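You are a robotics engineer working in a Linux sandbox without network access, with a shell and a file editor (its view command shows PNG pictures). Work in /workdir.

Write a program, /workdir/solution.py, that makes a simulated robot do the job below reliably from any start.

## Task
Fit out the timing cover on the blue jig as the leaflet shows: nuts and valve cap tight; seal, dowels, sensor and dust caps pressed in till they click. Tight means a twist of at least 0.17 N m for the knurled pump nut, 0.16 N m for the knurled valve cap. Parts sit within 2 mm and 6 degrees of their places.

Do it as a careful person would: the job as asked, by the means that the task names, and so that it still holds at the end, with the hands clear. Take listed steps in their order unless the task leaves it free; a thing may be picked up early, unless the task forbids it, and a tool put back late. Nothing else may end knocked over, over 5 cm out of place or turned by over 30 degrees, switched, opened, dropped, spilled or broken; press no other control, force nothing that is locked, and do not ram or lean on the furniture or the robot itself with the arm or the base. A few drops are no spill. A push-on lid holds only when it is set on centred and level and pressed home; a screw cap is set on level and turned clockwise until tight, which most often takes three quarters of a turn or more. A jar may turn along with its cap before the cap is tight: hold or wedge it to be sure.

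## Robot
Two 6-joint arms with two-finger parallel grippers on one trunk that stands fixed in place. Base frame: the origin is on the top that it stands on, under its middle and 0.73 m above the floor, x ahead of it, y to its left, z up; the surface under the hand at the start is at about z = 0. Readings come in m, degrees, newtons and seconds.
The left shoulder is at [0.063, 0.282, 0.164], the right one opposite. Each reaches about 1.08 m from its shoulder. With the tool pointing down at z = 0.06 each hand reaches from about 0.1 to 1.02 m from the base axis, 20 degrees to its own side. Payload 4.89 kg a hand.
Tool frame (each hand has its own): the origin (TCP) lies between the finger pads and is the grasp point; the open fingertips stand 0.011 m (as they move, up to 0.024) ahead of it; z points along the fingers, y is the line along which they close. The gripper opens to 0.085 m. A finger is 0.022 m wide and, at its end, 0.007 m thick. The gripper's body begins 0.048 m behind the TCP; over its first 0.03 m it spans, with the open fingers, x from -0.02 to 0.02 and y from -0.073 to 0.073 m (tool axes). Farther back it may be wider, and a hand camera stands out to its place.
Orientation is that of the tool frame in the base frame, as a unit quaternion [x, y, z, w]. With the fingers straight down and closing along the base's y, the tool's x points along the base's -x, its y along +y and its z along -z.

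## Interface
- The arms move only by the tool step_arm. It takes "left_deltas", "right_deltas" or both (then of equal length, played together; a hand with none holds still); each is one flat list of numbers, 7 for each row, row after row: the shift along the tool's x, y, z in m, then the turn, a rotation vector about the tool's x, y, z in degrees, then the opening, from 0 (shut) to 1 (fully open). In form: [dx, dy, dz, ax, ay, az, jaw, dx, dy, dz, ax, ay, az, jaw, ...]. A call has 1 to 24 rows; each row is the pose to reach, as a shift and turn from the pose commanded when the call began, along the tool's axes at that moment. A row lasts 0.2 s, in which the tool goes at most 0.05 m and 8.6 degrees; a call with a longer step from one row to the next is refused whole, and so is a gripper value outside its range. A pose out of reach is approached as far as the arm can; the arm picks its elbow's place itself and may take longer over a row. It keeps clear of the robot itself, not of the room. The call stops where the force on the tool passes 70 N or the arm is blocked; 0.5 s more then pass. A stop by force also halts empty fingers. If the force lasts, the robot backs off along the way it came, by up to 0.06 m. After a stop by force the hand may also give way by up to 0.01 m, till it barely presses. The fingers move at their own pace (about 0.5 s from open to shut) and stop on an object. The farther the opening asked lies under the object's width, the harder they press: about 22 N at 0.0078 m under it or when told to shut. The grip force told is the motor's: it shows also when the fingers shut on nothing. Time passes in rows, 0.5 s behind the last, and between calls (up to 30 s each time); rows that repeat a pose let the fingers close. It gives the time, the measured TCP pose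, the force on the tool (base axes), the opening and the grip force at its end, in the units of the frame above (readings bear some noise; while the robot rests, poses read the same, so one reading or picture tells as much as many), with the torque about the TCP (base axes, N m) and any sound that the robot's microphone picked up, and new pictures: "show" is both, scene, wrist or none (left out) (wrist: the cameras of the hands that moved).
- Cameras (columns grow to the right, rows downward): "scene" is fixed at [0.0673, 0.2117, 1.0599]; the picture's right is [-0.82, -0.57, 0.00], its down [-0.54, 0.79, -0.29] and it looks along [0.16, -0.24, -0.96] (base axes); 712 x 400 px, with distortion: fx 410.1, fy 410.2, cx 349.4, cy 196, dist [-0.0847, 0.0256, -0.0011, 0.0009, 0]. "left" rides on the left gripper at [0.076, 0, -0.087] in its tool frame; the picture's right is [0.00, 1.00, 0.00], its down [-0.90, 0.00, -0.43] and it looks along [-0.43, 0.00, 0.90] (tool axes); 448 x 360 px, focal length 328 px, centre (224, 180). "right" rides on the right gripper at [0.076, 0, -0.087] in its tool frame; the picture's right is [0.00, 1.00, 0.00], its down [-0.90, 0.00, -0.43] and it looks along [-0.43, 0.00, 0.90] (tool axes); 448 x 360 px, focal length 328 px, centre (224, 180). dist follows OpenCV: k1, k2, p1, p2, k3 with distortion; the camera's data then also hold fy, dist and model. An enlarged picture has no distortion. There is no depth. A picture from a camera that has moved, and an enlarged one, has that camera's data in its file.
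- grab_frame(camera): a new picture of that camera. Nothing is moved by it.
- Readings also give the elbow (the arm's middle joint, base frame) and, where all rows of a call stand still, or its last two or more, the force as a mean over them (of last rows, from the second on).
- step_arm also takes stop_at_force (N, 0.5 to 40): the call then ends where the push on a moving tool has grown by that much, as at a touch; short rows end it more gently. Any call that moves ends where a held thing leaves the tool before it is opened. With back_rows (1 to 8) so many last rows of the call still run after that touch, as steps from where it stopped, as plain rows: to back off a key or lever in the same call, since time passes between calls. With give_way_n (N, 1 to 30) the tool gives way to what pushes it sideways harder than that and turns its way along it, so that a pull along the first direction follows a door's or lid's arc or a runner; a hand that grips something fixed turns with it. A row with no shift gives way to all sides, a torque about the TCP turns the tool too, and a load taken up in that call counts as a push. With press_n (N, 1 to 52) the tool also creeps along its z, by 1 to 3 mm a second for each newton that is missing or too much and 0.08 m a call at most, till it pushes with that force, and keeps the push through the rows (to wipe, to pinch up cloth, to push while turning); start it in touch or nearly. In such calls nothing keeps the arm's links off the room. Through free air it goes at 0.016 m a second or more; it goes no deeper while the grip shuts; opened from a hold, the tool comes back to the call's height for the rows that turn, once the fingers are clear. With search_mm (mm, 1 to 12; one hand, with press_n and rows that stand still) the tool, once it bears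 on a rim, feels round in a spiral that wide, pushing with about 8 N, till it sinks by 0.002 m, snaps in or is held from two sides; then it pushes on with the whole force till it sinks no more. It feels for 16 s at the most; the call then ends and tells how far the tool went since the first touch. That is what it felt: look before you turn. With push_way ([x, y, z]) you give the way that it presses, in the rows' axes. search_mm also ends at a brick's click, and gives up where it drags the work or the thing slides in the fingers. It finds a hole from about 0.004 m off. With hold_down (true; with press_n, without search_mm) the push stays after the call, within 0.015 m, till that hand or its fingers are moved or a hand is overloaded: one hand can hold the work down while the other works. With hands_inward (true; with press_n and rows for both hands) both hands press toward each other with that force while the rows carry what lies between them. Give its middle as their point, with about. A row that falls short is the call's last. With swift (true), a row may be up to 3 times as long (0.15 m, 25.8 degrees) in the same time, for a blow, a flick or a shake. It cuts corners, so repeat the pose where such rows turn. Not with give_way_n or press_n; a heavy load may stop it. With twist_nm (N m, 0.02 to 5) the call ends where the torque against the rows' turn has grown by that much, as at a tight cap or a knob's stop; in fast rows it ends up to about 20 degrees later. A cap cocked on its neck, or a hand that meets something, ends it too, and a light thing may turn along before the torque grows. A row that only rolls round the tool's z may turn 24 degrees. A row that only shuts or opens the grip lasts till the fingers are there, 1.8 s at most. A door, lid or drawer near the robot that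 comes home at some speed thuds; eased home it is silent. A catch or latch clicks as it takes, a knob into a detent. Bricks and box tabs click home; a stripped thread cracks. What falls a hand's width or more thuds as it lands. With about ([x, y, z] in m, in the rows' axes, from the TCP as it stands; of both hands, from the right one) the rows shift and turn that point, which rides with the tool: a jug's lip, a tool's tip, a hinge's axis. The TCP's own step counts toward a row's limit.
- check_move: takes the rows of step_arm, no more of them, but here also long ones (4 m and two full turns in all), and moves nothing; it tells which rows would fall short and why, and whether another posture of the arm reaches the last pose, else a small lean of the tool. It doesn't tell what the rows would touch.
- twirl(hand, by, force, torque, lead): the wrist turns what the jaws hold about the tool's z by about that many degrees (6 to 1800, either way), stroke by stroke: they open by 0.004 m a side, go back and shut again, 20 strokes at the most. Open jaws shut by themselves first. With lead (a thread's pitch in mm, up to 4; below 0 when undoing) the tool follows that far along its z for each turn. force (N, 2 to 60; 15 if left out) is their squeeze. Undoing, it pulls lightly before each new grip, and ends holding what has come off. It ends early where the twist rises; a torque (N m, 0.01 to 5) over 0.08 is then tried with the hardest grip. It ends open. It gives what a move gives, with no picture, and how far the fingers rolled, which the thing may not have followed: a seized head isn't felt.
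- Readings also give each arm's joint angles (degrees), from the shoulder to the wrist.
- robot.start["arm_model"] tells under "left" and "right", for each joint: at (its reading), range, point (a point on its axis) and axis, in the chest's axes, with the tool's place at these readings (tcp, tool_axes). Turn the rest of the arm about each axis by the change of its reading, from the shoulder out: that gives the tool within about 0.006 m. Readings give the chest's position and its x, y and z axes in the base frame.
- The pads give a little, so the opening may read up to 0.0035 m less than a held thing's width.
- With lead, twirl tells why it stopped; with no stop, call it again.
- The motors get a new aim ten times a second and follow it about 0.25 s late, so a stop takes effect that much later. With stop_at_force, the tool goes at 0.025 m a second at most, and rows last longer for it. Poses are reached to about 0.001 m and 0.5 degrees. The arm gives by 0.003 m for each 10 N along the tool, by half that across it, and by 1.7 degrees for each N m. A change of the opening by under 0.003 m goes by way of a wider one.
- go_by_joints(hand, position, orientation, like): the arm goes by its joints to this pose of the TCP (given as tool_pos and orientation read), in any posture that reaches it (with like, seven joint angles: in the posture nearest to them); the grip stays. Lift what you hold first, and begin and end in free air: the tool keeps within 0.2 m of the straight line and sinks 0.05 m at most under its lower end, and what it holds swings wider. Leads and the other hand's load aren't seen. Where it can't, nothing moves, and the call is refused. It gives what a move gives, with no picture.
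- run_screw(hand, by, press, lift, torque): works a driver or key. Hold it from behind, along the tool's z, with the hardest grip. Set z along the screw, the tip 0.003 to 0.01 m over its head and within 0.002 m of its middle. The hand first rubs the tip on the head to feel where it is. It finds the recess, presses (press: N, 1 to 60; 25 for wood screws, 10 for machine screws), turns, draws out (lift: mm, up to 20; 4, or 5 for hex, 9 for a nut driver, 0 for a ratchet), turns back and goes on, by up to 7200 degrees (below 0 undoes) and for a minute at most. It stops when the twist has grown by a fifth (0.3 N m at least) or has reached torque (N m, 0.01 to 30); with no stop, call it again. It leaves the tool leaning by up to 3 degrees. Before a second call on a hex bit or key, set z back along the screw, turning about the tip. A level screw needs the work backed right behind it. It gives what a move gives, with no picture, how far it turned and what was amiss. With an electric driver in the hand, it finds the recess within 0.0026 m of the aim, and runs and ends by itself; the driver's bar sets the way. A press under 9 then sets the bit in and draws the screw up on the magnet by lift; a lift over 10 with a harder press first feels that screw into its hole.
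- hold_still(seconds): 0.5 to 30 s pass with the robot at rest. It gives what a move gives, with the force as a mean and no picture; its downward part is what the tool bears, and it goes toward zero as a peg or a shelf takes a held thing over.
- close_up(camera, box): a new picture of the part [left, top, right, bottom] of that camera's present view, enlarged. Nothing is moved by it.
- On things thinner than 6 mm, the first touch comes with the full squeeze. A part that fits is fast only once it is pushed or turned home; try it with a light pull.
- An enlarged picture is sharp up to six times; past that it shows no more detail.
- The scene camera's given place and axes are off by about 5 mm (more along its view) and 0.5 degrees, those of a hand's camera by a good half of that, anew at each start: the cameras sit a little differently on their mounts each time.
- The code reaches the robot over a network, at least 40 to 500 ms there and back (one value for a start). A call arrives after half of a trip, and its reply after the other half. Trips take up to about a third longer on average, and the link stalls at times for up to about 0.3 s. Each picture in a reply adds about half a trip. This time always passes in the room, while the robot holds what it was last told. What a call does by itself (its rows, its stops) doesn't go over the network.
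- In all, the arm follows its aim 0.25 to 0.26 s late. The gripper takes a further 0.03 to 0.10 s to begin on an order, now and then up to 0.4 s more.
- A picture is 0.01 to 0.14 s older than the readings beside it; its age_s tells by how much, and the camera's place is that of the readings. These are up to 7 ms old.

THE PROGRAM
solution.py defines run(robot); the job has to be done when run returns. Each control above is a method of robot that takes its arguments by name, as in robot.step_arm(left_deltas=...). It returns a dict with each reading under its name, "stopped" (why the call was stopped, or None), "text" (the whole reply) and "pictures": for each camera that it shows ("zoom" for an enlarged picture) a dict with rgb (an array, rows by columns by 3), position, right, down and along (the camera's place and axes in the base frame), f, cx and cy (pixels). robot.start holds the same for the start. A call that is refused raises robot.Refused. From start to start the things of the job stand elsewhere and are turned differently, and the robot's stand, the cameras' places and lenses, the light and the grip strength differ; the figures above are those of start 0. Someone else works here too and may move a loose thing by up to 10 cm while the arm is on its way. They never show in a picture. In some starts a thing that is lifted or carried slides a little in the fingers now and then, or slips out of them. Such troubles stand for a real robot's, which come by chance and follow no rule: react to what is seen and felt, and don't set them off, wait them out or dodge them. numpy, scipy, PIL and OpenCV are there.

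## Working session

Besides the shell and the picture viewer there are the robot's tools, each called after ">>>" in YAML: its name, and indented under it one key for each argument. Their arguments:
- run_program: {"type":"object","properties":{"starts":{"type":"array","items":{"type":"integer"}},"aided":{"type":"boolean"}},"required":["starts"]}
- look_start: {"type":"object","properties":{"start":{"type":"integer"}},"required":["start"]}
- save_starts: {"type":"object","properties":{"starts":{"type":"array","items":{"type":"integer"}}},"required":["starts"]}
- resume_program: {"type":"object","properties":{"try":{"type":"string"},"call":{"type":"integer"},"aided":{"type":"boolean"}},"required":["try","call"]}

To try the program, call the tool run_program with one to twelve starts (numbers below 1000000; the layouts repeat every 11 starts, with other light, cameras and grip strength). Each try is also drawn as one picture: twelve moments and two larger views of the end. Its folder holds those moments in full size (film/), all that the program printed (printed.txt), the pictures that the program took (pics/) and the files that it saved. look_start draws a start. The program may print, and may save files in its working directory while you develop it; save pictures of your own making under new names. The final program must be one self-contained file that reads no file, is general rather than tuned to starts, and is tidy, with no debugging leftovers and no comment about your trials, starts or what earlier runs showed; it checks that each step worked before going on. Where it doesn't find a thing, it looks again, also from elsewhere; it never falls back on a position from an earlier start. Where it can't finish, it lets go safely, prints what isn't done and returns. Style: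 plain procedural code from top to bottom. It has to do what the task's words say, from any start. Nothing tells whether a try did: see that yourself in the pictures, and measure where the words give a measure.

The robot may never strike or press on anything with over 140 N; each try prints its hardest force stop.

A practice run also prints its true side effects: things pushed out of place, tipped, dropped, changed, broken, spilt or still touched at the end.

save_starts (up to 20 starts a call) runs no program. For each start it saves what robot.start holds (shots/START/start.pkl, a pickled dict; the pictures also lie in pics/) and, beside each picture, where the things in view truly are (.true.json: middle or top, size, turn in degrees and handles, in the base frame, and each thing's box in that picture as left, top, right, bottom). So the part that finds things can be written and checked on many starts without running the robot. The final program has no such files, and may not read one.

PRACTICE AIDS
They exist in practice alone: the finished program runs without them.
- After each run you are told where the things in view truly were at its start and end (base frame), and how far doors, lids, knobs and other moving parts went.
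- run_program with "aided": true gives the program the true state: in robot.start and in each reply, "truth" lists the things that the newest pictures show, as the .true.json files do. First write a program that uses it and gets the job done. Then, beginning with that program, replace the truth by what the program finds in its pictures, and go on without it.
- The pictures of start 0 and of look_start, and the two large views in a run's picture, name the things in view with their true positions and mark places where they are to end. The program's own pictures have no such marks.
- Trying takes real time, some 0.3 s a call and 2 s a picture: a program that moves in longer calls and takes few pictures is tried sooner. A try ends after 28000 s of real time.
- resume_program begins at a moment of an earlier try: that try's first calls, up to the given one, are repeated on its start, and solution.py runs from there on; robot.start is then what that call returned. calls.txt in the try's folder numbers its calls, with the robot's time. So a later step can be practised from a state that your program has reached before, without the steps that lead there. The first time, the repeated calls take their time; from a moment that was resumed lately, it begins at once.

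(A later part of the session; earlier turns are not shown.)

```bash
cd /workdir/dev && timeout -s INT 100 python -m cProfile -s cumtime fake.py 004_start3 2>&1 | cut -c1-140 | grep -v nix | head -40; cut -c1-250 /tmp/fake/trace.txt | head -30
```

```text
         13533283 function calls (13515292 primitive calls) in 99.967 seconds

   Ordered by: cumulative time

   ncalls  tottime  percall  cumtime  percall filename:lineno(function)
    406/1    0.004    0.000   99.972   99.972 {built-in method builtins.exec}
        1    0.002    0.002   99.972   99.972 fake.py:1(<module>)
        1    0.000    0.000   85.403   85.403 solution.py:1518(run)
        1    0.001    0.001   85.377   85.377 solution.py:1453(run)
        1    0.003    0.003   82.351   82.351 solution.py:1260(survey)
        7    0.012    0.002   69.351    9.907 solution.py:1487(g)
        1    0.012    0.012   43.279   43.279 solution.py:1055(spot_parts)
      206    0.172    0.001   32.656    0.159 solution.py:871(locate)
        2    0.004    0.002   29.602   14.801 solution.py:1242(calibrate)
        4    0.210    0.053   23.496    5.874 solution.py:990(fit_lens)
     5283    5.037    0.001   23.192    0.004 solution.py:735(match_edges)
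      741    0.451    0.001   14.672    0.020 solution.py:757(fit_pose)
        1    0.882    0.882   14.060   14.060 fake.py:6(__init__)
     1744    3.001    0.002   12.693    0.007 solution.py:644(patch_of)
      412    1.194    0.003   11.828    0.029 solution.py:815(rough_poses)
      205    0.005    0.000   10.843    0.053 solution.py:671(patches_of)
     1492    0.012    0.000   10.838    0.007 solution.py:672(<genexpr>)
     8891    0.359    0.000   10.588    0.001 solution.py:699(aspect_in)
   325618    9.965    0.000    9.965    0.000 {method 'reduce' of 'numpy.ufunc' objects}
        1    2.502    2.502    9.491    9.491 solution.py:1018(likely_spots)
    37289    1.141    0.000    9.459    0.000 solution.py:599(sample)
        2    0.154    0.077    9.392    4.696 solution.py:1210(sweep)
       48    0.012    0.000    9.239    0.192 solution.py:574(travel)
        1    0.004    0.004    8.268    8.268 t1.py:4(prep)
     1821    0.435    0.000    7.981    0.004 solution.py:685(aspect_of)
     7682    0.216    0.000    7.797    0.001 solution.py:450(is_clear)
    17641    3.169    0.000    7.777    0.000 solution.py:675(in_sight)
    38547    7.720    0.000    7.720    0.000 {remap}
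       48    0.047    0.001    7.349    0.153 solution.py:550(route)
     3642    2.277    0.001    7.047    0.002 solution.py:286(is_exposed)
     5283    1.939    0.000    6.904    0.001 solution.py:721(nearest_edges)
    46219    0.079    0.000    6.622    0.000 {method 'sum' of 'numpy.ndarray' objects}
    46219    0.039    0.000    6.543    0.000 _methods.py:49(_sum)
   193026    0.269    0.000    5.374    0.000 fromnumeric.py:51(_wrapfunc)
   143972    0.391    0.000    5.359    0.000 fromnumeric.py:2241(clip)
[5 5s] find_jig -> [347.6, -95.5, 0.0, 0.0] (from 1, cpu 2.6)
[70 51s] fit_lens -> [{}, [348.5, -93.1, -0.1, 0.1] ..3] (from 71, cpu 8.7)
[86 64s] fit_lens -> [{}, [349.0, -93.4, -0.1, 0.1] ..3] (from 87, cpu 9.7)
[131 96s] fit_lens -> [{}, [348.8, -93.4, -0.0, 0.0] ..3] (from 132, cpu 7.0)
[147 109s] fit_lens -> [{}, [348.8, -93.4, -0.2, 0.0] ..3] (from 148, cpu 9.4)
```

>>> run_program:
  starts: [22,23,24,25,26,27,28,29,30,31,32]
  aided: true

```text
start 22: the program ran to its end; ended at 184 s after 166 calls; force stops 0; side effects: none; picture: runs/007_start22/film.png
truly, at the start (base frame, m): pump liner middle [0.235, -0.294, 0.021], turned 52.0 degrees; pump rotor middle [0.179, -0.532, 0.022], turned 105.0 degrees; pump flange middle [0.144, -0.171, 0.016], turned 105.0 degrees; chain guide middle [0.434, 0.159, 0.022], turned -77.0 degrees; valve piston middle [0.233, -0.519, 0.021], turned 3.0 degrees; valve spring middle [0.272, -0.55, 0.014], turned -29.0 degrees; crank seal middle [0.401, 0.274, 0.03], turned 96.0 degrees; crank sensor middle [0.206, 0.338, 0.022], turned -134.0 degrees; knurled valve cap middle [0.313, -0.398, 0.028], turned -18.0 degrees; knurled pump nut middle [0.495, -0.401, 0.013], turned 103.0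 degrees; knurled pump nut middle [0.452, -0.256, 0.025], turned 64.0 degrees; leaflet middle [0.637, -0.11, 0.133], turned -90.0 degrees; parts board middle [0.338, -0.42, 0.008], turned -90.0 degrees
truly, at the end (base frame, m): pump liner middle [0.235, -0.294, 0.021], turned 52.0 degrees; pump rotor middle [0.179, -0.532, 0.022], turned 105.0 degrees; pump flange middle [0.144, -0.171, 0.016], turned 105.0 degrees; chain guide middle [0.434, 0.159, 0.022], turned -77.0 degrees; valve piston middle [0.233, -0.519, 0.021], turned 3.0 degrees; valve spring middle [0.272, -0.55, 0.014], turned -29.0 degrees; crank seal middle [0.401, 0.274, 0.03], turned 96.0 degrees; crank sensor middle [0.206, 0.338, 0.022], turned -134.0 degrees; knurled valve cap middle [0.313, -0.398, 0.028], turned -18.0 degrees; blued dowel middle [0.386, 0.111, 0.013], turned 83.0 degrees; knurled pump nut middle [0.495, -0.401, 0.013], turned 103.0 degrees; knurled pump nut middle [0.452, -0.256, 0.025], turned 64.0 degrees; parts board middle [0.338, 0.2, 0.008], turned -90.0 degrees; leaflet middle [0.637, -0.11, 0.133], turned -90.0 degrees
Traceback (most recent call last):
  File "solution.py", line 1519, in run
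    try: (globals().get('_dev') or _run)(_Rec(robot))
         ~~~~~~~~~~~~~~~~~~~~~~~~~~~~~~~^^^^^^^^^^^^^
  File "solution.py", line 1461, in run
    inspect(job, nearest_hands(job, sighting["pose"][:3, 3])[0], sighting)
    ~~~~~~~^^^^^^^^^^^^^^^^^^^^^^^^^^^^^^^^^^^^^^^^^^^^^^^^^^^^^^^^^^^^^^^
  File "solution.py", line 1490, in g
    r=f(*a,**k)
  File "solution.py", line 1298, in inspect
    job["loose"] = without(job["loose"], gone) + [part] * proven
                                                 ~~~~~~~^~~~~~~~
TypeError: can't multiply sequence by non-int of type 'numpy.bool'

start 23: the program ran to its end; ended at 197 s after 130 calls; force stops 0; side effects: none; picture: runs/007_start23/film.png
truly, at the start (base frame, m): pump liner middle [0.466, 0.287, 0.018], turned 171.0 degrees; pump rotor middle [0.335, 0.118, 0.037], turned -24.0 degrees; pump flange middle [0.357, 0.246, 0.024], turned -23.0 degrees; valve piston middle [0.176, 0.164, 0.021], turned 120.0 degrees; valve spring middle [0.229, 0.087, 0.014], turned 142.0 degrees; crank seal middle [0.441, 0.877, 0.03], turned 154.0 degrees; crank sensor middle [0.346, 0.967, 0.022], turned 13.0 degrees; knurled valve cap middle [0.516, 0.136, 0.013], turned -157.0 degrees; blued dowel middle [0.066, 0.675, 0.013], turned 27.0 degrees; blued dowel middle [0.081, 0.619, 0.013], turned -45.0 degrees; dust cap middle [0.564, 0.816, 0.011], turned 82.0 degrees; dust cap middle [0.109, 0.83, 0.011], turned 175.0 degrees; knurled pump nut middle [0.146, 0.243, 0.013], turned 14.0 degrees; knurled pump nut middle [0.408, 0.052, 0.013], turned 102.0 degrees; parts board middle [0.338, 0.8, 0.008], turned -90.0 degrees; nylon finger pad middle [0.398, -0.09, 0.026], turned 90.0 degrees
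truly, at the end (base frame, m): pump liner middle [0.466, 0.287, 0.018], turned 171.0 degrees; pump rotor middle [0.335, 0.118, 0.037], turned -24.0 degrees; pump flange middle [0.357, 0.246, 0.024], turned -23.0 degrees; chain guide middle [0.195, 0.613, 0.019], turned -31.0 degrees; valve piston middle [0.176, 0.164, 0.021], turned 120.0 degrees; valve spring middle [0.229, 0.087, 0.014], turned 142.0 degrees; knurled valve cap middle [0.516, 0.136, 0.013], turned -157.0 degrees; blued dowel middle [0.066, 0.675, 0.013], turned 27.0 degrees; blued dowel middle [0.081, 0.619, 0.013], turned -45.0 degrees; dust cap middle [0.109, 0.83, 0.011], turned 175.0 degrees; knurled pump nut middle [0.146, 0.243, 0.013], turned 14.0 degrees; knurled pump nut middle [0.408, 0.052, 0.013], turned 102.0 degrees; parts board middle [0.338, 0.8, 0.008], turned -90.0 degrees; parts board middle [0.338, -0.635, 0.008], turned -90.0 degrees; leaflet middle [0.637, 0.49, 0.133], turned -90.0 degrees; parts board middle [0.338, 0.18, 0.008], turned -90.0 degrees
Traceback (most recent call last):
  File "solution.py", line 1519, in run
    try: (globals().get('_dev') or _run)(_Rec(robot))
         ~~~~~~~~~~~~~~~~~~~~~~~~~~~~~~~^^^^^^^^^^^^^
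  File "solution.py", line 1461, in run
    inspect(job, nearest_hands(job, sighting["pose"][:3, 3])[0], sighting)
    ~~~~~~~^^^^^^^^^^^^^^^^^^^^^^^^^^^^^^^^^^^^^^^^^^^^^^^^^^^^^^^^^^^^^^^
  File "solution.py", line 1490, in g
    r=f(*a,**k)
  File "solution.py", line 1298, in inspect
    job["loose"] = without(job["loose"], gone) + [part] * proven
                                                 ~~~~~~~^~~~~~~~
TypeError: can't multiply sequence by non-int of type 'numpy.bool'

start 24: the program ran to its end; ended at 163 s after 139 calls; force stops 0; side effects: none; picture: runs/007_start24/film.png
truly, at the start (base frame, m): pump liner middle [0.483, -0.34, 0.022], turned -23.0 degrees; pump rotor middle [0.222, -0.238, 0.034], turned 103.0 degrees; pump flange middle [0.442, -0.56, 0.009], turned -5.0 degrees; chain guide middle [0.281, 0.335, 0.007], turned -139.0 degrees; crank seal middle [0.431, 0.086, 0.029], turned -124.0 degrees; crank sensor middle [0.083, 0.303, 0.022], turned 123.0 degrees; knurled valve cap middle [0.172, -0.472, 0.013], turned -164.0 degrees; dust cap middle [0.106, 0.078, 0.011], turned 47.0 degrees; knurled pump nut middle [0.312, -0.433, 0.028], turned 178.0 degrees; knurled pump nut middle [0.368, -0.418, 0.028], turned -68.0 degrees; leaflet middle [0.637, -0.11, 0.133], turned -90.0 degrees; parts board middle [0.367, -0.429, 0.008], turned -89.0 degrees
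truly, at the end (base frame, m): pump liner middle [0.483, -0.34, 0.022], turned -23.0 degrees; pump rotor middle [0.222, -0.238, 0.034], turned 103.0 degrees; chain guide middle [0.281, 0.335, 0.007], turned -139.0 degrees; valve piston middle [0.22, 0.009, 0.033], turned 45.0 degrees; valve spring middle [0.142, -0.152, 0.014], turned -16.0 degrees; crank sensor middle [0.083, 0.303, 0.022], turned 123.0 degrees; knurled valve cap middle [0.172, -0.472, 0.013], turned -164.0 degrees; dust cap middle [0.106, 0.078, 0.011], turned 47.0 degrees; dust cap middle [0.124, -0.035, 0.011], turned -99.0 degrees; parts board middle [0.338, 0.2, 0.008], turned -90.0 degrees; red air coupling middle [0.253, -0.77, 0.022], turned 90.0 degrees; part sensor middle [0.253, -0.725, 0.019], turned 90.0 degrees; blue air coupling middle [0.253, -0.68, 0.022], turned 90.0 degrees; centring ring middle [0.323, -0.685, 0.021], turned 90.0 degrees; nylon finger pad middle [0.398, -0.76, 0.026], turned 90.0 degrees; parts board middle [0.338, -0.725, 0.008], turned -90.0 degrees
Traceback (most recent call last):
  File "solution.py", line 1519, in run
    try: (globals().get('_dev') or _run)(_Rec(robot))
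         ~~~~~~~~~~~~~~~~~~~~~~~~~~~~~~~^^^^^^^^^^^^^
  File "solution.py", line 1461, in run
    inspect(job, nearest_hands(job, sighting["pose"][:3, 3])[0], sighting)
    ~~~~~~~^^^^^^^^^^^^^^^^^^^^^^^^^^^^^^^^^^^^^^^^^^^^^^^^^^^^^^^^^^^^^^^
  File "solution.py", line 1490, in g
    r=f(*a,**k)
  File "solution.py", line 1298, in inspect
    job["loose"] = without(job["loose"], gone) + [part] * proven
                                                 ~~~~~~~^~~~~~~~
TypeError: can't multiply sequence by non-int of type 'numpy.bool'

start 25: the program ran to its end; ended at 153 s after 144 calls; force stops 0; side effects: none; picture: runs/007_start25/film.png
truly, at the start (base frame, m): pump liner middle [0.382, -0.465, 0.024], turned 77.0 degrees; pump rotor middle [0.466, -0.257, 0.034], turned -5.0 degrees; pump flange middle [0.28, -0.345, 0.024], turned -63.0 degrees; chain guide middle [0.24, 0.067, 0.021], turned 8.0 degrees; valve piston middle [0.149, -0.473, 0.021], turned -127.0 degrees; valve spring middle [0.154, -0.513, 0.014], turned -126.0 degrees; crank seal middle [0.534, 0.178, 0.015], turned 131.0 degrees; knurled valve cap middle [0.555, -0.455, 0.017], turned -105.0 degrees; blued dowel middle [0.137, 0.119, 0.013], turned -22.0 degrees; blued dowel middle [0.35, 0.366, 0.013], turned 100.0 degrees; dust cap middle [0.105, -0.184, 0.011], turned 126.0 degrees; dust cap middle [0.298, 0.304, 0.011], turned -17.0 degrees; knurled pump nut middle [0.412, -0.32, 0.012], turned -180.0 degrees; knurled pump nut middle [0.399, -0.531, 0.013], turned -178.0 degrees; nylon finger pad middle [0.398, -0.69, 0.026], turned 90.0 degrees; centring ring middle [0.323, -0.685, 0.021], turned 90.0 degrees
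truly, at the end (base frame, m): pump liner middle [0.382, -0.465, 0.024], turned 77.0 degrees; pump rotor middle [0.466, -0.257, 0.034], turned -5.0 degrees; pump flange middle [0.28, -0.345, 0.024], turned -63.0 degrees; chain guide middle [0.24, 0.067, 0.021], turned 8.0 degrees; valve piston middle [0.149, -0.473, 0.021], turned -127.0 degrees; valve spring middle [0.154, -0.513, 0.014], turned -126.0 degrees; knurled valve cap middle [0.555, -0.455, 0.017], turned -105.0 degrees; blued dowel middle [0.137, 0.119, 0.013], turned -22.0 degrees; blued dowel middle [0.35, 0.366, 0.013], turned 100.0 degrees; dust cap middle [0.105, -0.184, 0.011], turned 126.0 degrees; dust cap middle [0.298, 0.304, 0.011], turned -17.0 degrees; knurled pump nut middle [0.412, -0.32, 0.012], turned -180.0 degrees; knurled pump nut middle [0.399, -0.531, 0.013], turned -178.0 degrees; parts board middle [0.352, 0.191, 0.008], turned -89.0 degrees; red air coupling middle [0.253, -0.77, 0.022], turned 90.0 degrees; part sensor middle [0.253, -0.725, 0.019], turned 90.0 degrees
Traceback (most recent call last):
  File "solution.py", line 1519, in run
    try: (globals().get('_dev') or _run)(_Rec(robot))
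         ~~~~~~~~~~~~~~~~~~~~~~~~~~~~~~~^^^^^^^^^^^^^
  File "solution.py", line 1461, in run
    inspect(job, nearest_hands(job, sighting["pose"][:3, 3])[0], sighting)
    ~~~~~~~^^^^^^^^^^^^^^^^^^^^^^^^^^^^^^^^^^^^^^^^^^^^^^^^^^^^^^^^^^^^^^^
  File "solution.py", line 1490, in g
    r=f(*a,**k)
  File "solution.py", line 1298, in inspect
    job["loose"] = without(job["loose"], gone) + [part] * proven
                                                 ~~~~~~~^~~~~~~~
TypeError: can't multiply sequence by non-int of type 'numpy.bool'

start 26: the program ran to its end; ended at 165 s after 125 calls; force stops 0; side effects: none; picture: runs/007_start26/film.png
truly, at the start (base frame, m): pump liner middle [0.347, -0.412, 0.024], turned 9.0 degrees; pump rotor middle [0.496, -0.538, 0.022], turned -141.0 degrees; pump flange middle [0.238, -0.292, 0.021], turned 101.0 degrees; chain guide middle [0.334, 0.153, 0.022], turned 128.0 degrees; valve piston middle [0.528, -0.436, 0.021], turned 180.0 degrees; valve spring middle [0.232, -0.144, 0.031], turned 33.0 degrees; crank seal middle [0.43, 0.322, 0.015], turned -112.0 degrees; knurled valve cap middle [0.338, -0.566, 0.013], turned -19.0 degrees; dust cap middle [0.071, -0.036, 0.011], turned -147.0 degrees; dust cap middle [0.474, 0.103, 0.01], turned -36.0 degrees; knurled pump nut middle [0.164, -0.491, 0.013], turned 137.0 degrees; knurled pump nut middle [0.166, -0.369, 0.013], turned -126.0 degrees; leaflet middle [0.637, -0.11, 0.133], turned -90.0 degrees; parts board middle [0.338, -0.42, 0.008], turned -90.0 degrees; parts board middle [0.338, 0.2, 0.008], turned -90.0 degrees
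truly, at the end (base frame, m): pump liner middle [0.347, -0.412, 0.024], turned 9.0 degrees; pump flange middle [0.238, -0.292, 0.021], turned 101.0 degrees; chain guide middle [0.334, 0.153, 0.022], turned 128.0 degrees; valve spring middle [0.232, -0.144, 0.031], turned 33.0 degrees; dust cap middle [0.071, -0.036, 0.011], turned -147.0 degrees; knurled pump nut middle [0.164, -0.491, 0.013], turned 137.0 degrees; parts board middle [0.338, 0.2, 0.008], turned -90.0 degrees; red air coupling middle [0.253, -0.77, 0.022], turned 90.0 degrees; part sensor middle [0.253, -0.725, 0.019], turned 90.0 degrees; blue air coupling middle [0.253, -0.68, 0.022], turned 90.0 degrees; centring ring middle [0.323, -0.685, 0.021], turned 90.0 degrees; nylon finger pad middle [0.398, -0.76, 0.026], turned 90.0 degrees; parts board middle [0.338, -0.725, 0.008], turned -90.0 degrees; nylon finger pad middle [0.398, -0.69, 0.026], turned 90.0 degrees; leaflet middle [0.637, -0.11, 0.133], turned -90.0 degrees; gripper body middle [0.228, -0.98, 0.032], turned -90.0 degrees
Traceback (most recent call last):
  File "solution.py", line 1519, in run
    try: (globals().get('_dev') or _run)(_Rec(robot))
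         ~~~~~~~~~~~~~~~~~~~~~~~~~~~~~~~^^^^^^^^^^^^^
  File "solution.py", line 1461, in run
    inspect(job, nearest_hands(job, sighting["pose"][:3, 3])[0], sighting)
    ~~~~~~~^^^^^^^^^^^^^^^^^^^^^^^^^^^^^^^^^^^^^^^^^^^^^^^^^^^^^^^^^^^^^^^
  File "solution.py", line 1490, in g
    r=f(*a,**k)
  File "solution.py", line 1298, in inspect
    job["loose"] = without(job["loose"], gone) + [part] * proven
                                                 ~~~~~~~^~~~~~~~
TypeError: can't multiply sequence by non-int of type 'numpy.bool'

start 27: the program ran to its end; ended at 147 s after 127 calls; force stops 0; side effects: none; picture: runs/007_start27/film.png
truly, at the start (base frame, m): pump liner middle [0.47, -0.29, 0.021], turned 96.0 degrees; pump rotor middle [0.331, -0.53, 0.028], turned 180.0 degrees; pump flange middle [0.184, -0.515, 0.02], turned -174.0 degrees; chain guide middle [0.186, 0.009, 0.019], turned -104.0 degrees; valve piston middle [0.371, -0.413, 0.036], turned 83.0 degrees; valve spring middle [0.298, -0.466, 0.029], turned -26.0 degrees; crank seal middle [0.388, 0.33, 0.015], turned 4.0 degrees; crank sensor middle [0.161, -0.071, 0.022], turned 46.0 degrees; knurled valve cap middle [0.487, -0.174, 0.025], turned -174.0 degrees; blued dowel middle [0.556, 0.14, 0.013], turned -163.0 degrees; blued dowel middle [0.154, 0.078, 0.013], turned -153.0 degrees; dust cap middle [0.298, 0.313, 0.011], turned -111.0 degrees; dust cap middle [0.043, 0.087, 0.011], turned -166.0 degrees; knurled pump nut middle [0.266, -0.548, 0.013], turned -59.0 degrees; knurled pump nut middle [0.497, -0.505, 0.013], turned 43.0 degrees; leaflet middle [0.637, -0.11, 0.133], turned -90.0 degrees
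truly, at the end (base frame, m): pump liner middle [0.47, -0.29, 0.021], turned 96.0 degrees; chain guide middle [0.186, 0.009, 0.019], turned -104.0 degrees; valve piston middle [0.371, -0.413, 0.036], turned 83.0 degrees; crank seal middle [0.388, 0.33, 0.015], turned 4.0 degrees; crank sensor middle [0.161, -0.071, 0.022], turned 46.0 degrees; knurled valve cap middle [0.487, -0.174, 0.025], turned -174.0 degrees; blued dowel middle [0.556, 0.14, 0.013], turned -163.0 degrees; blued dowel middle [0.154, 0.078, 0.013], turned -153.0 degrees; dust cap middle [0.043, 0.087, 0.011], turned -166.0 degrees; knurled pump nut middle [0.497, -0.505, 0.013], turned 43.0 degrees; parts board middle [0.338, 0.2, 0.008], turned -90.0 degrees; red air coupling middle [0.253, -0.77, 0.022], turned 90.0 degrees; part sensor middle [0.253, -0.725, 0.019], turned 90.0 degrees; blue air coupling middle [0.253, -0.68, 0.022], turned 90.0 degrees; centring ring middle [0.323, -0.685, 0.021], turned 90.0 degrees; nylon finger pad middle [0.398, -0.76, 0.026], turned 90.0 degrees
Traceback (most recent call last):
  File "solution.py", line 1519, in run
    try: (globals().get('_dev') or _run)(_Rec(robot))
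         ~~~~~~~~~~~~~~~~~~~~~~~~~~~~~~~^^^^^^^^^^^^^
  File "solution.py", line 1461, in run
    inspect(job, nearest_hands(job, sighting["pose"][:3, 3])[0], sighting)
    ~~~~~~~^^^^^^^^^^^^^^^^^^^^^^^^^^^^^^^^^^^^^^^^^^^^^^^^^^^^^^^^^^^^^^^
  File "solution.py", line 1490, in g
    r=f(*a,**k)
  File "solution.py", line 1298, in inspect
    job["loose"] = without(job["loose"], gone) + [part] * proven
                                                 ~~~~~~~^~~~~~~~
TypeError: can't multiply sequence by non-int of type 'numpy.bool'

start 28: the program ran to its end; ended at 253 s after 170 calls; force stops 0; side effects: none; picture: runs/007_start28/film.png
truly, at the start (base frame, m): pump liner middle [0.198, -0.251, 0.02], turned -142.0 degrees; pump rotor middle [0.315, -0.31, 0.037], turned 126.0 degrees; pump flange middle [0.435, -0.244, 0.024], turned -4.0 degrees; chain guide middle [0.272, 0.441, 0.007], turned -38.0 degrees; valve piston middle [0.331, -0.22, 0.021], turned -143.0 degrees; valve spring middle [0.155, -0.171, 0.014], turned 95.0 degrees; crank seal middle [0.25, 0.161, 0.027], turned -163.0 degrees; knurled valve cap middle [0.229, -0.144, 0.025], turned 91.0 degrees; blued dowel middle [0.529, 0.272, 0.013], turned 7.0 degrees; blued dowel middle [0.519, 0.236, 0.013], turned -87.0 degrees; dust cap middle [0.055, 0.102, 0.011], turned 49.0 degrees; dust cap middle [0.521, 0.337, 0.011], turned -149.0 degrees; knurled pump nut middle [0.313, -0.419, 0.013], turned -37.0 degrees; knurled pump nut middle [0.386, -0.442, 0.013], turned -63.0 degrees; leaflet middle [0.637, -0.01, 0.133], turned -90.0 degrees; parts board middle [0.338, 0.3, 0.008], turned -90.0 degrees
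truly, at the end (base frame, m): pump liner middle [0.198, -0.251, 0.02], turned -142.0 degrees; pump rotor middle [0.315, -0.31, 0.037], turned 126.0 degrees; pump flange middle [0.435, -0.244, 0.024], turned -4.0 degrees; chain guide middle [0.272, 0.441, 0.007], turned -38.0 degrees; valve piston middle [0.331, -0.22, 0.021], turned -143.0 degrees; valve spring middle [0.155, -0.171, 0.014], turned 95.0 degrees; crank seal middle [0.25, 0.161, 0.027], turned -163.0 degrees; knurled valve cap middle [0.229, -0.144, 0.025], turned 91.0 degrees; blued dowel middle [0.529, 0.272, 0.013], turned 7.0 degrees; blued dowel middle [0.519, 0.236, 0.013], turned -87.0 degrees; dust cap middle [0.055, 0.102, 0.011], turned 49.0 degrees; dust cap middle [0.521, 0.337, 0.011], turned -149.0 degrees; knurled pump nut middle [0.386, -0.442, 0.013], turned -63.0 degrees; parts board middle [0.338, 0.3, 0.008], turned -90.0 degrees; red air coupling middle [0.253, -0.67, 0.022], turned 90.0 degrees; gripper body middle [0.228, -0.88, 0.032], turned -90.0 degrees
Traceback (most recent call last):
  File "solution.py", line 1519, in run
    try: (globals().get('_dev') or _run)(_Rec(robot))
         ~~~~~~~~~~~~~~~~~~~~~~~~~~~~~~~^^^^^^^^^^^^^
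  File "solution.py", line 1461, in run
    inspect(job, nearest_hands(job, sighting["pose"][:3, 3])[0], sighting)
    ~~~~~~~^^^^^^^^^^^^^^^^^^^^^^^^^^^^^^^^^^^^^^^^^^^^^^^^^^^^^^^^^^^^^^^
  File "solution.py", line 1490, in g
    r=f(*a,**k)
  File "solution.py", line 1298, in inspect
    job["loose"] = without(job["loose"], gone) + [part] * proven
                                                 ~~~~~~~^~~~~~~~
TypeError: can't multiply sequence by non-int of type 'numpy.bool'

start 29: the program ran to its end; ended at 172 s after 142 calls; force stops 0; side effects: none; picture: runs/007_start29/film.png
truly, at the start (base frame, m): pump liner middle [0.494, -0.131, 0.021], turned -179.0 degrees; pump rotor middle [0.462, -0.22, 0.034], turned -123.0 degrees; pump flange middle [0.314, -0.332, 0.024], turned 89.0 degrees; chain guide middle [0.476, 0.121, 0.021], turned 162.0 degrees; valve piston middle [0.36, -0.052, 0.033], turned 41.0 degrees; valve spring middle [0.496, -0.403, 0.014], turned 57.0 degrees; crank seal middle [0.281, 0.384, 0.015], turned 102.0 degrees; crank sensor middle [0.167, 0.251, 0.022], turned -47.0 degrees; knurled valve cap middle [0.177, -0.264, 0.018], turned -15.0 degrees; blued dowel middle [0.36, 0.345, 0.013], turned 10.0 degrees; blued dowel middle [0.486, 0.334, 0.013], turned -164.0 degrees; dust cap middle [0.16, 0.048, 0.011], turned -59.0 degrees; dust cap middle [0.127, -0.081, 0.011], turned -34.0 degrees; knurled pump nut middle [0.41, -0.398, 0.028], turned -62.0 degrees; leaflet middle [0.637, -0.06, 0.133], turned -90.0 degrees; parts board middle [0.368, 0.221, 0.008], turned -87.0 degrees
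truly, at the end (base frame, m): pump liner middle [0.494, -0.131, 0.021], turned -179.0 degrees; pump rotor middle [0.462, -0.22, 0.034], turned -123.0 degrees; pump flange middle [0.314, -0.332, 0.024], turned 89.0 degrees; chain guide middle [0.476, 0.121, 0.021], turned 162.0 degrees; valve piston middle [0.36, -0.052, 0.033], turned 41.0 degrees; valve spring middle [0.496, -0.403, 0.014], turned 57.0 degrees; crank seal middle [0.281, 0.384, 0.015], turned 102.0 degrees; crank sensor middle [0.167, 0.251, 0.022], turned -47.0 degrees; knurled valve cap middle [0.177, -0.264, 0.018], turned -15.0 degrees; dust cap middle [0.16, 0.048, 0.011], turned -59.0 degrees; dust cap middle [0.127, -0.081, 0.011], turned -34.0 degrees; knurled pump nut middle [0.41, -0.398, 0.028], turned -62.0 degrees; parts board middle [0.368, 0.221, 0.008], turned -87.0 degrees; leaflet middle [0.637, -0.06, 0.133], turned -90.0 degrees; red air coupling middle [0.253, -0.72, 0.022], turned 90.0 degrees; part sensor middle [0.253, -0.675, 0.019], turned 90.0 degrees
Traceback (most recent call last):
  File "solution.py", line 1519, in run
    try: (globals().get('_dev') or _run)(_Rec(robot))
         ~~~~~~~~~~~~~~~~~~~~~~~~~~~~~~~^^^^^^^^^^^^^
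  File "solution.py", line 1461, in run
    inspect(job, nearest_hands(job, sighting["pose"][:3, 3])[0], sighting)
    ~~~~~~~^^^^^^^^^^^^^^^^^^^^^^^^^^^^^^^^^^^^^^^^^^^^^^^^^^^^^^^^^^^^^^^
  File "solution.py", line 1490, in g
    r=f(*a,**k)
  File "solution.py", line 1298, in inspect
    job["loose"] = without(job["loose"], gone) + [part] * proven
                                                 ~~~~~~~^~~~~~~~
TypeError: can't multiply sequence by non-int of type 'numpy.bool'

start 30: the program ran to its end; ended at 176 s after 179 calls; force stops 0; side effects: none; picture: runs/007_start30/film.png
truly, at the start (base frame, m): pump liner middle [0.409, -0.44, 0.009], turned 43.0 degrees; pump rotor middle [0.448, -0.188, 0.034], turned -113.0 degrees; pump flange middle [0.288, -0.269, 0.024], turned -35.0 degrees; chain guide middle [0.157, 0.308, 0.015], turned -97.0 degrees; valve piston middle [0.496, -0.115, 0.033], turned -38.0 degrees; valve spring middle [0.515, -0.356, 0.014], turned -91.0 degrees; crank seal middle [0.412, 0.259, 0.03], turned 165.0 degrees; crank sensor middle [0.196, 0.472, 0.022], turned -34.0 degrees; knurled valve cap middle [0.161, -0.264, 0.013], turned -152.0 degrees; blued dowel middle [0.506, 0.271, 0.013], turned 51.0 degrees; blued dowel middle [0.28, 0.209, 0.013], turned -27.0 degrees; dust cap middle [0.249, 0.426, 0.011], turned -150.0 degrees; dust cap middle [0.151, 0.102, 0.011], turned 119.0 degrees; knurled pump nut middle [0.311, -0.434, 0.013], turned 46.0 degrees; knurled pump nut middle [0.213, -0.168, 0.025], turned -3.0 degrees; leaflet middle [0.637, -0.01, 0.133], turned -90.0 degrees
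truly, at the end (base frame, m): pump liner middle [0.409, -0.44, 0.009], turned 43.0 degrees; pump rotor middle [0.448, -0.188, 0.034], turned -113.0 degrees; pump flange middle [0.288, -0.269, 0.024], turned -35.0 degrees; chain guide middle [0.157, 0.308, 0.015], turned -97.0 degrees; valve piston middle [0.496, -0.115, 0.033], turned -38.0 degrees; valve spring middle [0.515, -0.356, 0.014], turned -91.0 degrees; crank seal middle [0.412, 0.259, 0.03], turned 165.0 degrees; crank sensor middle [0.196, 0.472, 0.022], turned -34.0 degrees; blued dowel middle [0.506, 0.271, 0.013], turned 51.0 degrees; dust cap middle [0.249, 0.426, 0.011], turned -150.0 degrees; dust cap middle [0.151, 0.102, 0.011], turned 119.0 degrees; knurled pump nut middle [0.311, -0.434, 0.013], turned 46.0 degrees; knurled pump nut middle [0.213, -0.168, 0.025], turned -3.0 degrees; parts board middle [0.338, 0.3, 0.008], turned -90.0 degrees; red air coupling middle [0.253, -0.67, 0.022], turned 90.0 degrees; gripper body middle [0.228, -0.88, 0.032], turned -90.0 degrees
Traceback (most recent call last):
  File "solution.py", line 1519, in run
    try: (globals().get('_dev') or _run)(_Rec(robot))
         ~~~~~~~~~~~~~~~~~~~~~~~~~~~~~~~^^^^^^^^^^^^^
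  File "solution.py", line 1461, in run
    inspect(job, nearest_hands(job, sighting["pose"][:3, 3])[0], sighting)
    ~~~~~~~^^^^^^^^^^^^^^^^^^^^^^^^^^^^^^^^^^^^^^^^^^^^^^^^^^^^^^^^^^^^^^^
  File "solution.py", line 1490, in g
    r=f(*a,**k)
  File "solution.py", line 1298, in inspect
    job["loose"] = without(job["loose"], gone) + [part] * proven
                                                 ~~~~~~~^~~~~~~~
TypeError: can't multiply sequence by non-int of type 'numpy.bool'

start 31: the program ran to its end; ended at 232 s after 143 calls; force stops 0; side effects: none; picture: runs/007_start31/film.png
truly, at the start (base frame, m): pump liner middle [0.457, -0.047, 0.021], turned 23.0 degrees; pump rotor middle [0.236, -0.264, 0.022], turned -46.0 degrees; pump flange middle [0.413, -0.183, 0.024], turned 78.0 degrees; chain guide middle [0.464, 0.274, 0.02], turned 137.0 degrees; valve piston middle [0.227, 0.052, 0.038], turned 125.0 degrees; valve spring middle [0.288, -0.197, 0.029], turned 151.0 degrees; crank seal middle [0.443, 0.45, 0.03], turned 25.0 degrees; knurled valve cap middle [0.141, -0.131, 0.013], turned 171.0 degrees; blued dowel middle [0.331, 0.502, 0.013], turned -58.0 degrees; blued dowel middle [0.107, 0.085, 0.013], turned 137.0 degrees; dust cap middle [0.093, 0.143, 0.011], turned -45.0 degrees; dust cap middle [0.134, -0.041, 0.011], turned 150.0 degrees; knurled pump nut middle [0.209, -0.007, 0.025], turned 102.0 degrees; knurled pump nut middle [0.438, -0.358, 0.013], turned 29.0 degrees; parts board middle [0.35, 0.394, 0.008], turned -92.0 degrees; leaflet middle [0.637, 0.09, 0.133], turned -90.0 degrees
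truly, at the end (base frame, m): pump liner middle [0.457, -0.047, 0.021], turned 23.0 degrees; pump rotor middle [0.236, -0.264, 0.022], turned -46.0 degrees; chain guide middle [0.464, 0.274, 0.02], turned 137.0 degrees; valve piston middle [0.227, 0.052, 0.038], turned 125.0 degrees; valve spring middle [0.288, -0.197, 0.029], turned 151.0 degrees; crank seal middle [0.443, 0.45, 0.03], turned 25.0 degrees; knurled valve cap middle [0.141, -0.131, 0.013], turned 171.0 degrees; blued dowel middle [0.331, 0.502, 0.013], turned -58.0 degrees; blued dowel middle [0.107, 0.085, 0.013], turned 137.0 degrees; dust cap middle [0.093, 0.143, 0.011], turned -45.0 degrees; dust cap middle [0.134, -0.041, 0.011], turned 150.0 degrees; knurled pump nut middle [0.209, -0.007, 0.025], turned 102.0 degrees; knurled pump nut middle [0.438, -0.358, 0.013], turned 29.0 degrees; parts board middle [0.35, 0.394, 0.008], turned -92.0 degrees; leaflet middle [0.637, 0.09, 0.133], turned -90.0 degrees; gripper body middle [0.228, -0.78, 0.032], turned -90.0 degrees
Traceback (most recent call last):
  File "solution.py", line 1519, in run
    try: (globals().get('_dev') or _run)(_Rec(robot))
         ~~~~~~~~~~~~~~~~~~~~~~~~~~~~~~~^^^^^^^^^^^^^
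  File "solution.py", line 1461, in run
    inspect(job, nearest_hands(job, sighting["pose"][:3, 3])[0], sighting)
    ~~~~~~~^^^^^^^^^^^^^^^^^^^^^^^^^^^^^^^^^^^^^^^^^^^^^^^^^^^^^^^^^^^^^^^
  File "solution.py", line 1490, in g
    r=f(*a,**k)
  File "solution.py", line 1298, in inspect
    job["loose"] = without(job["loose"], gone) + [part] * proven
                                                 ~~~~~~~^~~~~~~~
TypeError: can't multiply sequence by non-int of type 'numpy.bool'

start 32: the program ran to its end; ended at 163 s after 146 calls; force stops 0; side effects: none; picture: runs/007_start32/film.png
truly, at the start (base frame, m): pump liner middle [0.516, -0.48, 0.009], turned -170.0 degrees; pump rotor middle [0.501, -0.381, 0.022], turned -91.0 degrees; pump flange middle [0.327, -0.36, 0.024], turned -15.0 degrees; chain guide middle [0.154, 0.102, 0.007], turned -80.0 degrees; valve piston middle [0.492, -0.157, 0.033], turned 124.0 degrees; crank seal middle [0.284, 0.31, 0.024], turned 154.0 degrees; knurled valve cap middle [0.173, -0.177, 0.02], turned 19.0 degrees; blued dowel middle [0.517, 0.259, 0.013], turned 104.0 degrees; blued dowel middle [0.482, 0.333, 0.013], turned -131.0 degrees; dust cap middle [0.353, 0.103, 0.011], turned 172.0 degrees; dust cap middle [0.542, 0.144, 0.011], turned -117.0 degrees; knurled pump nut middle [0.248, -0.455, 0.028], turned 64.0 degrees; knurled pump nut middle [0.154, -0.279, 0.013], turned -180.0 degrees; leaflet middle [0.637, -0.11, 0.133], turned -90.0 degrees; parts board middle [0.338, 0.2, 0.008], turned -90.0 degrees
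truly, at the end (base frame, m): pump liner middle [0.516, -0.48, 0.009], turned -170.0 degrees; pump rotor middle [0.501, -0.381, 0.022], turned -91.0 degrees; pump flange middle [0.327, -0.36, 0.024], turned -15.0 degrees; chain guide middle [0.154, 0.102, 0.007], turned -80.0 degrees; valve piston middle [0.492, -0.157, 0.033], turned 124.0 degrees; crank seal middle [0.284, 0.31, 0.024], turned 154.0 degrees; knurled valve cap middle [0.173, -0.177, 0.02], turned 19.0 degrees; blued dowel middle [0.517, 0.259, 0.013], turned 104.0 degrees; blued dowel middle [0.482, 0.333, 0.013], turned -131.0 degrees; dust cap middle [0.353, 0.103, 0.011], turned 172.0 degrees; dust cap middle [0.542, 0.144, 0.011], turned -117.0 degrees; knurled pump nut middle [0.154, -0.279, 0.013], turned -180.0 degrees; parts board middle [0.338, 0.2, 0.008], turned -90.0 degrees; red air coupling middle [0.253, -0.77, 0.022], turned 90.0 degrees; part sensor middle [0.253, -0.725, 0.019], turned 90.0 degrees; blue air coupling middle [0.253, -0.68, 0.022], turned 90.0 degrees
Traceback (most recent call last):
  File "solution.py", line 1519, in run
    try: (globals().get('_dev') or _run)(_Rec(robot))
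         ~~~~~~~~~~~~~~~~~~~~~~~~~~~~~~~^^^^^^^^^^^^^
  File "solution.py", line 1461, in run
    inspect(job, nearest_hands(job, sighting["pose"][:3, 3])[0], sighting)
    ~~~~~~~^^^^^^^^^^^^^^^^^^^^^^^^^^^^^^^^^^^^^^^^^^^^^^^^^^^^^^^^^^^^^^^
  File "solution.py", line 1490, in g
    r=f(*a,**k)
  File "solution.py", line 1298, in inspect
    job["loose"] = without(job["loose"], gone) + [part] * proven
                                                 ~~~~~~~^~~~~~~~
TypeError: can't multiply sequence by non-int of type 'numpy.bool'
```

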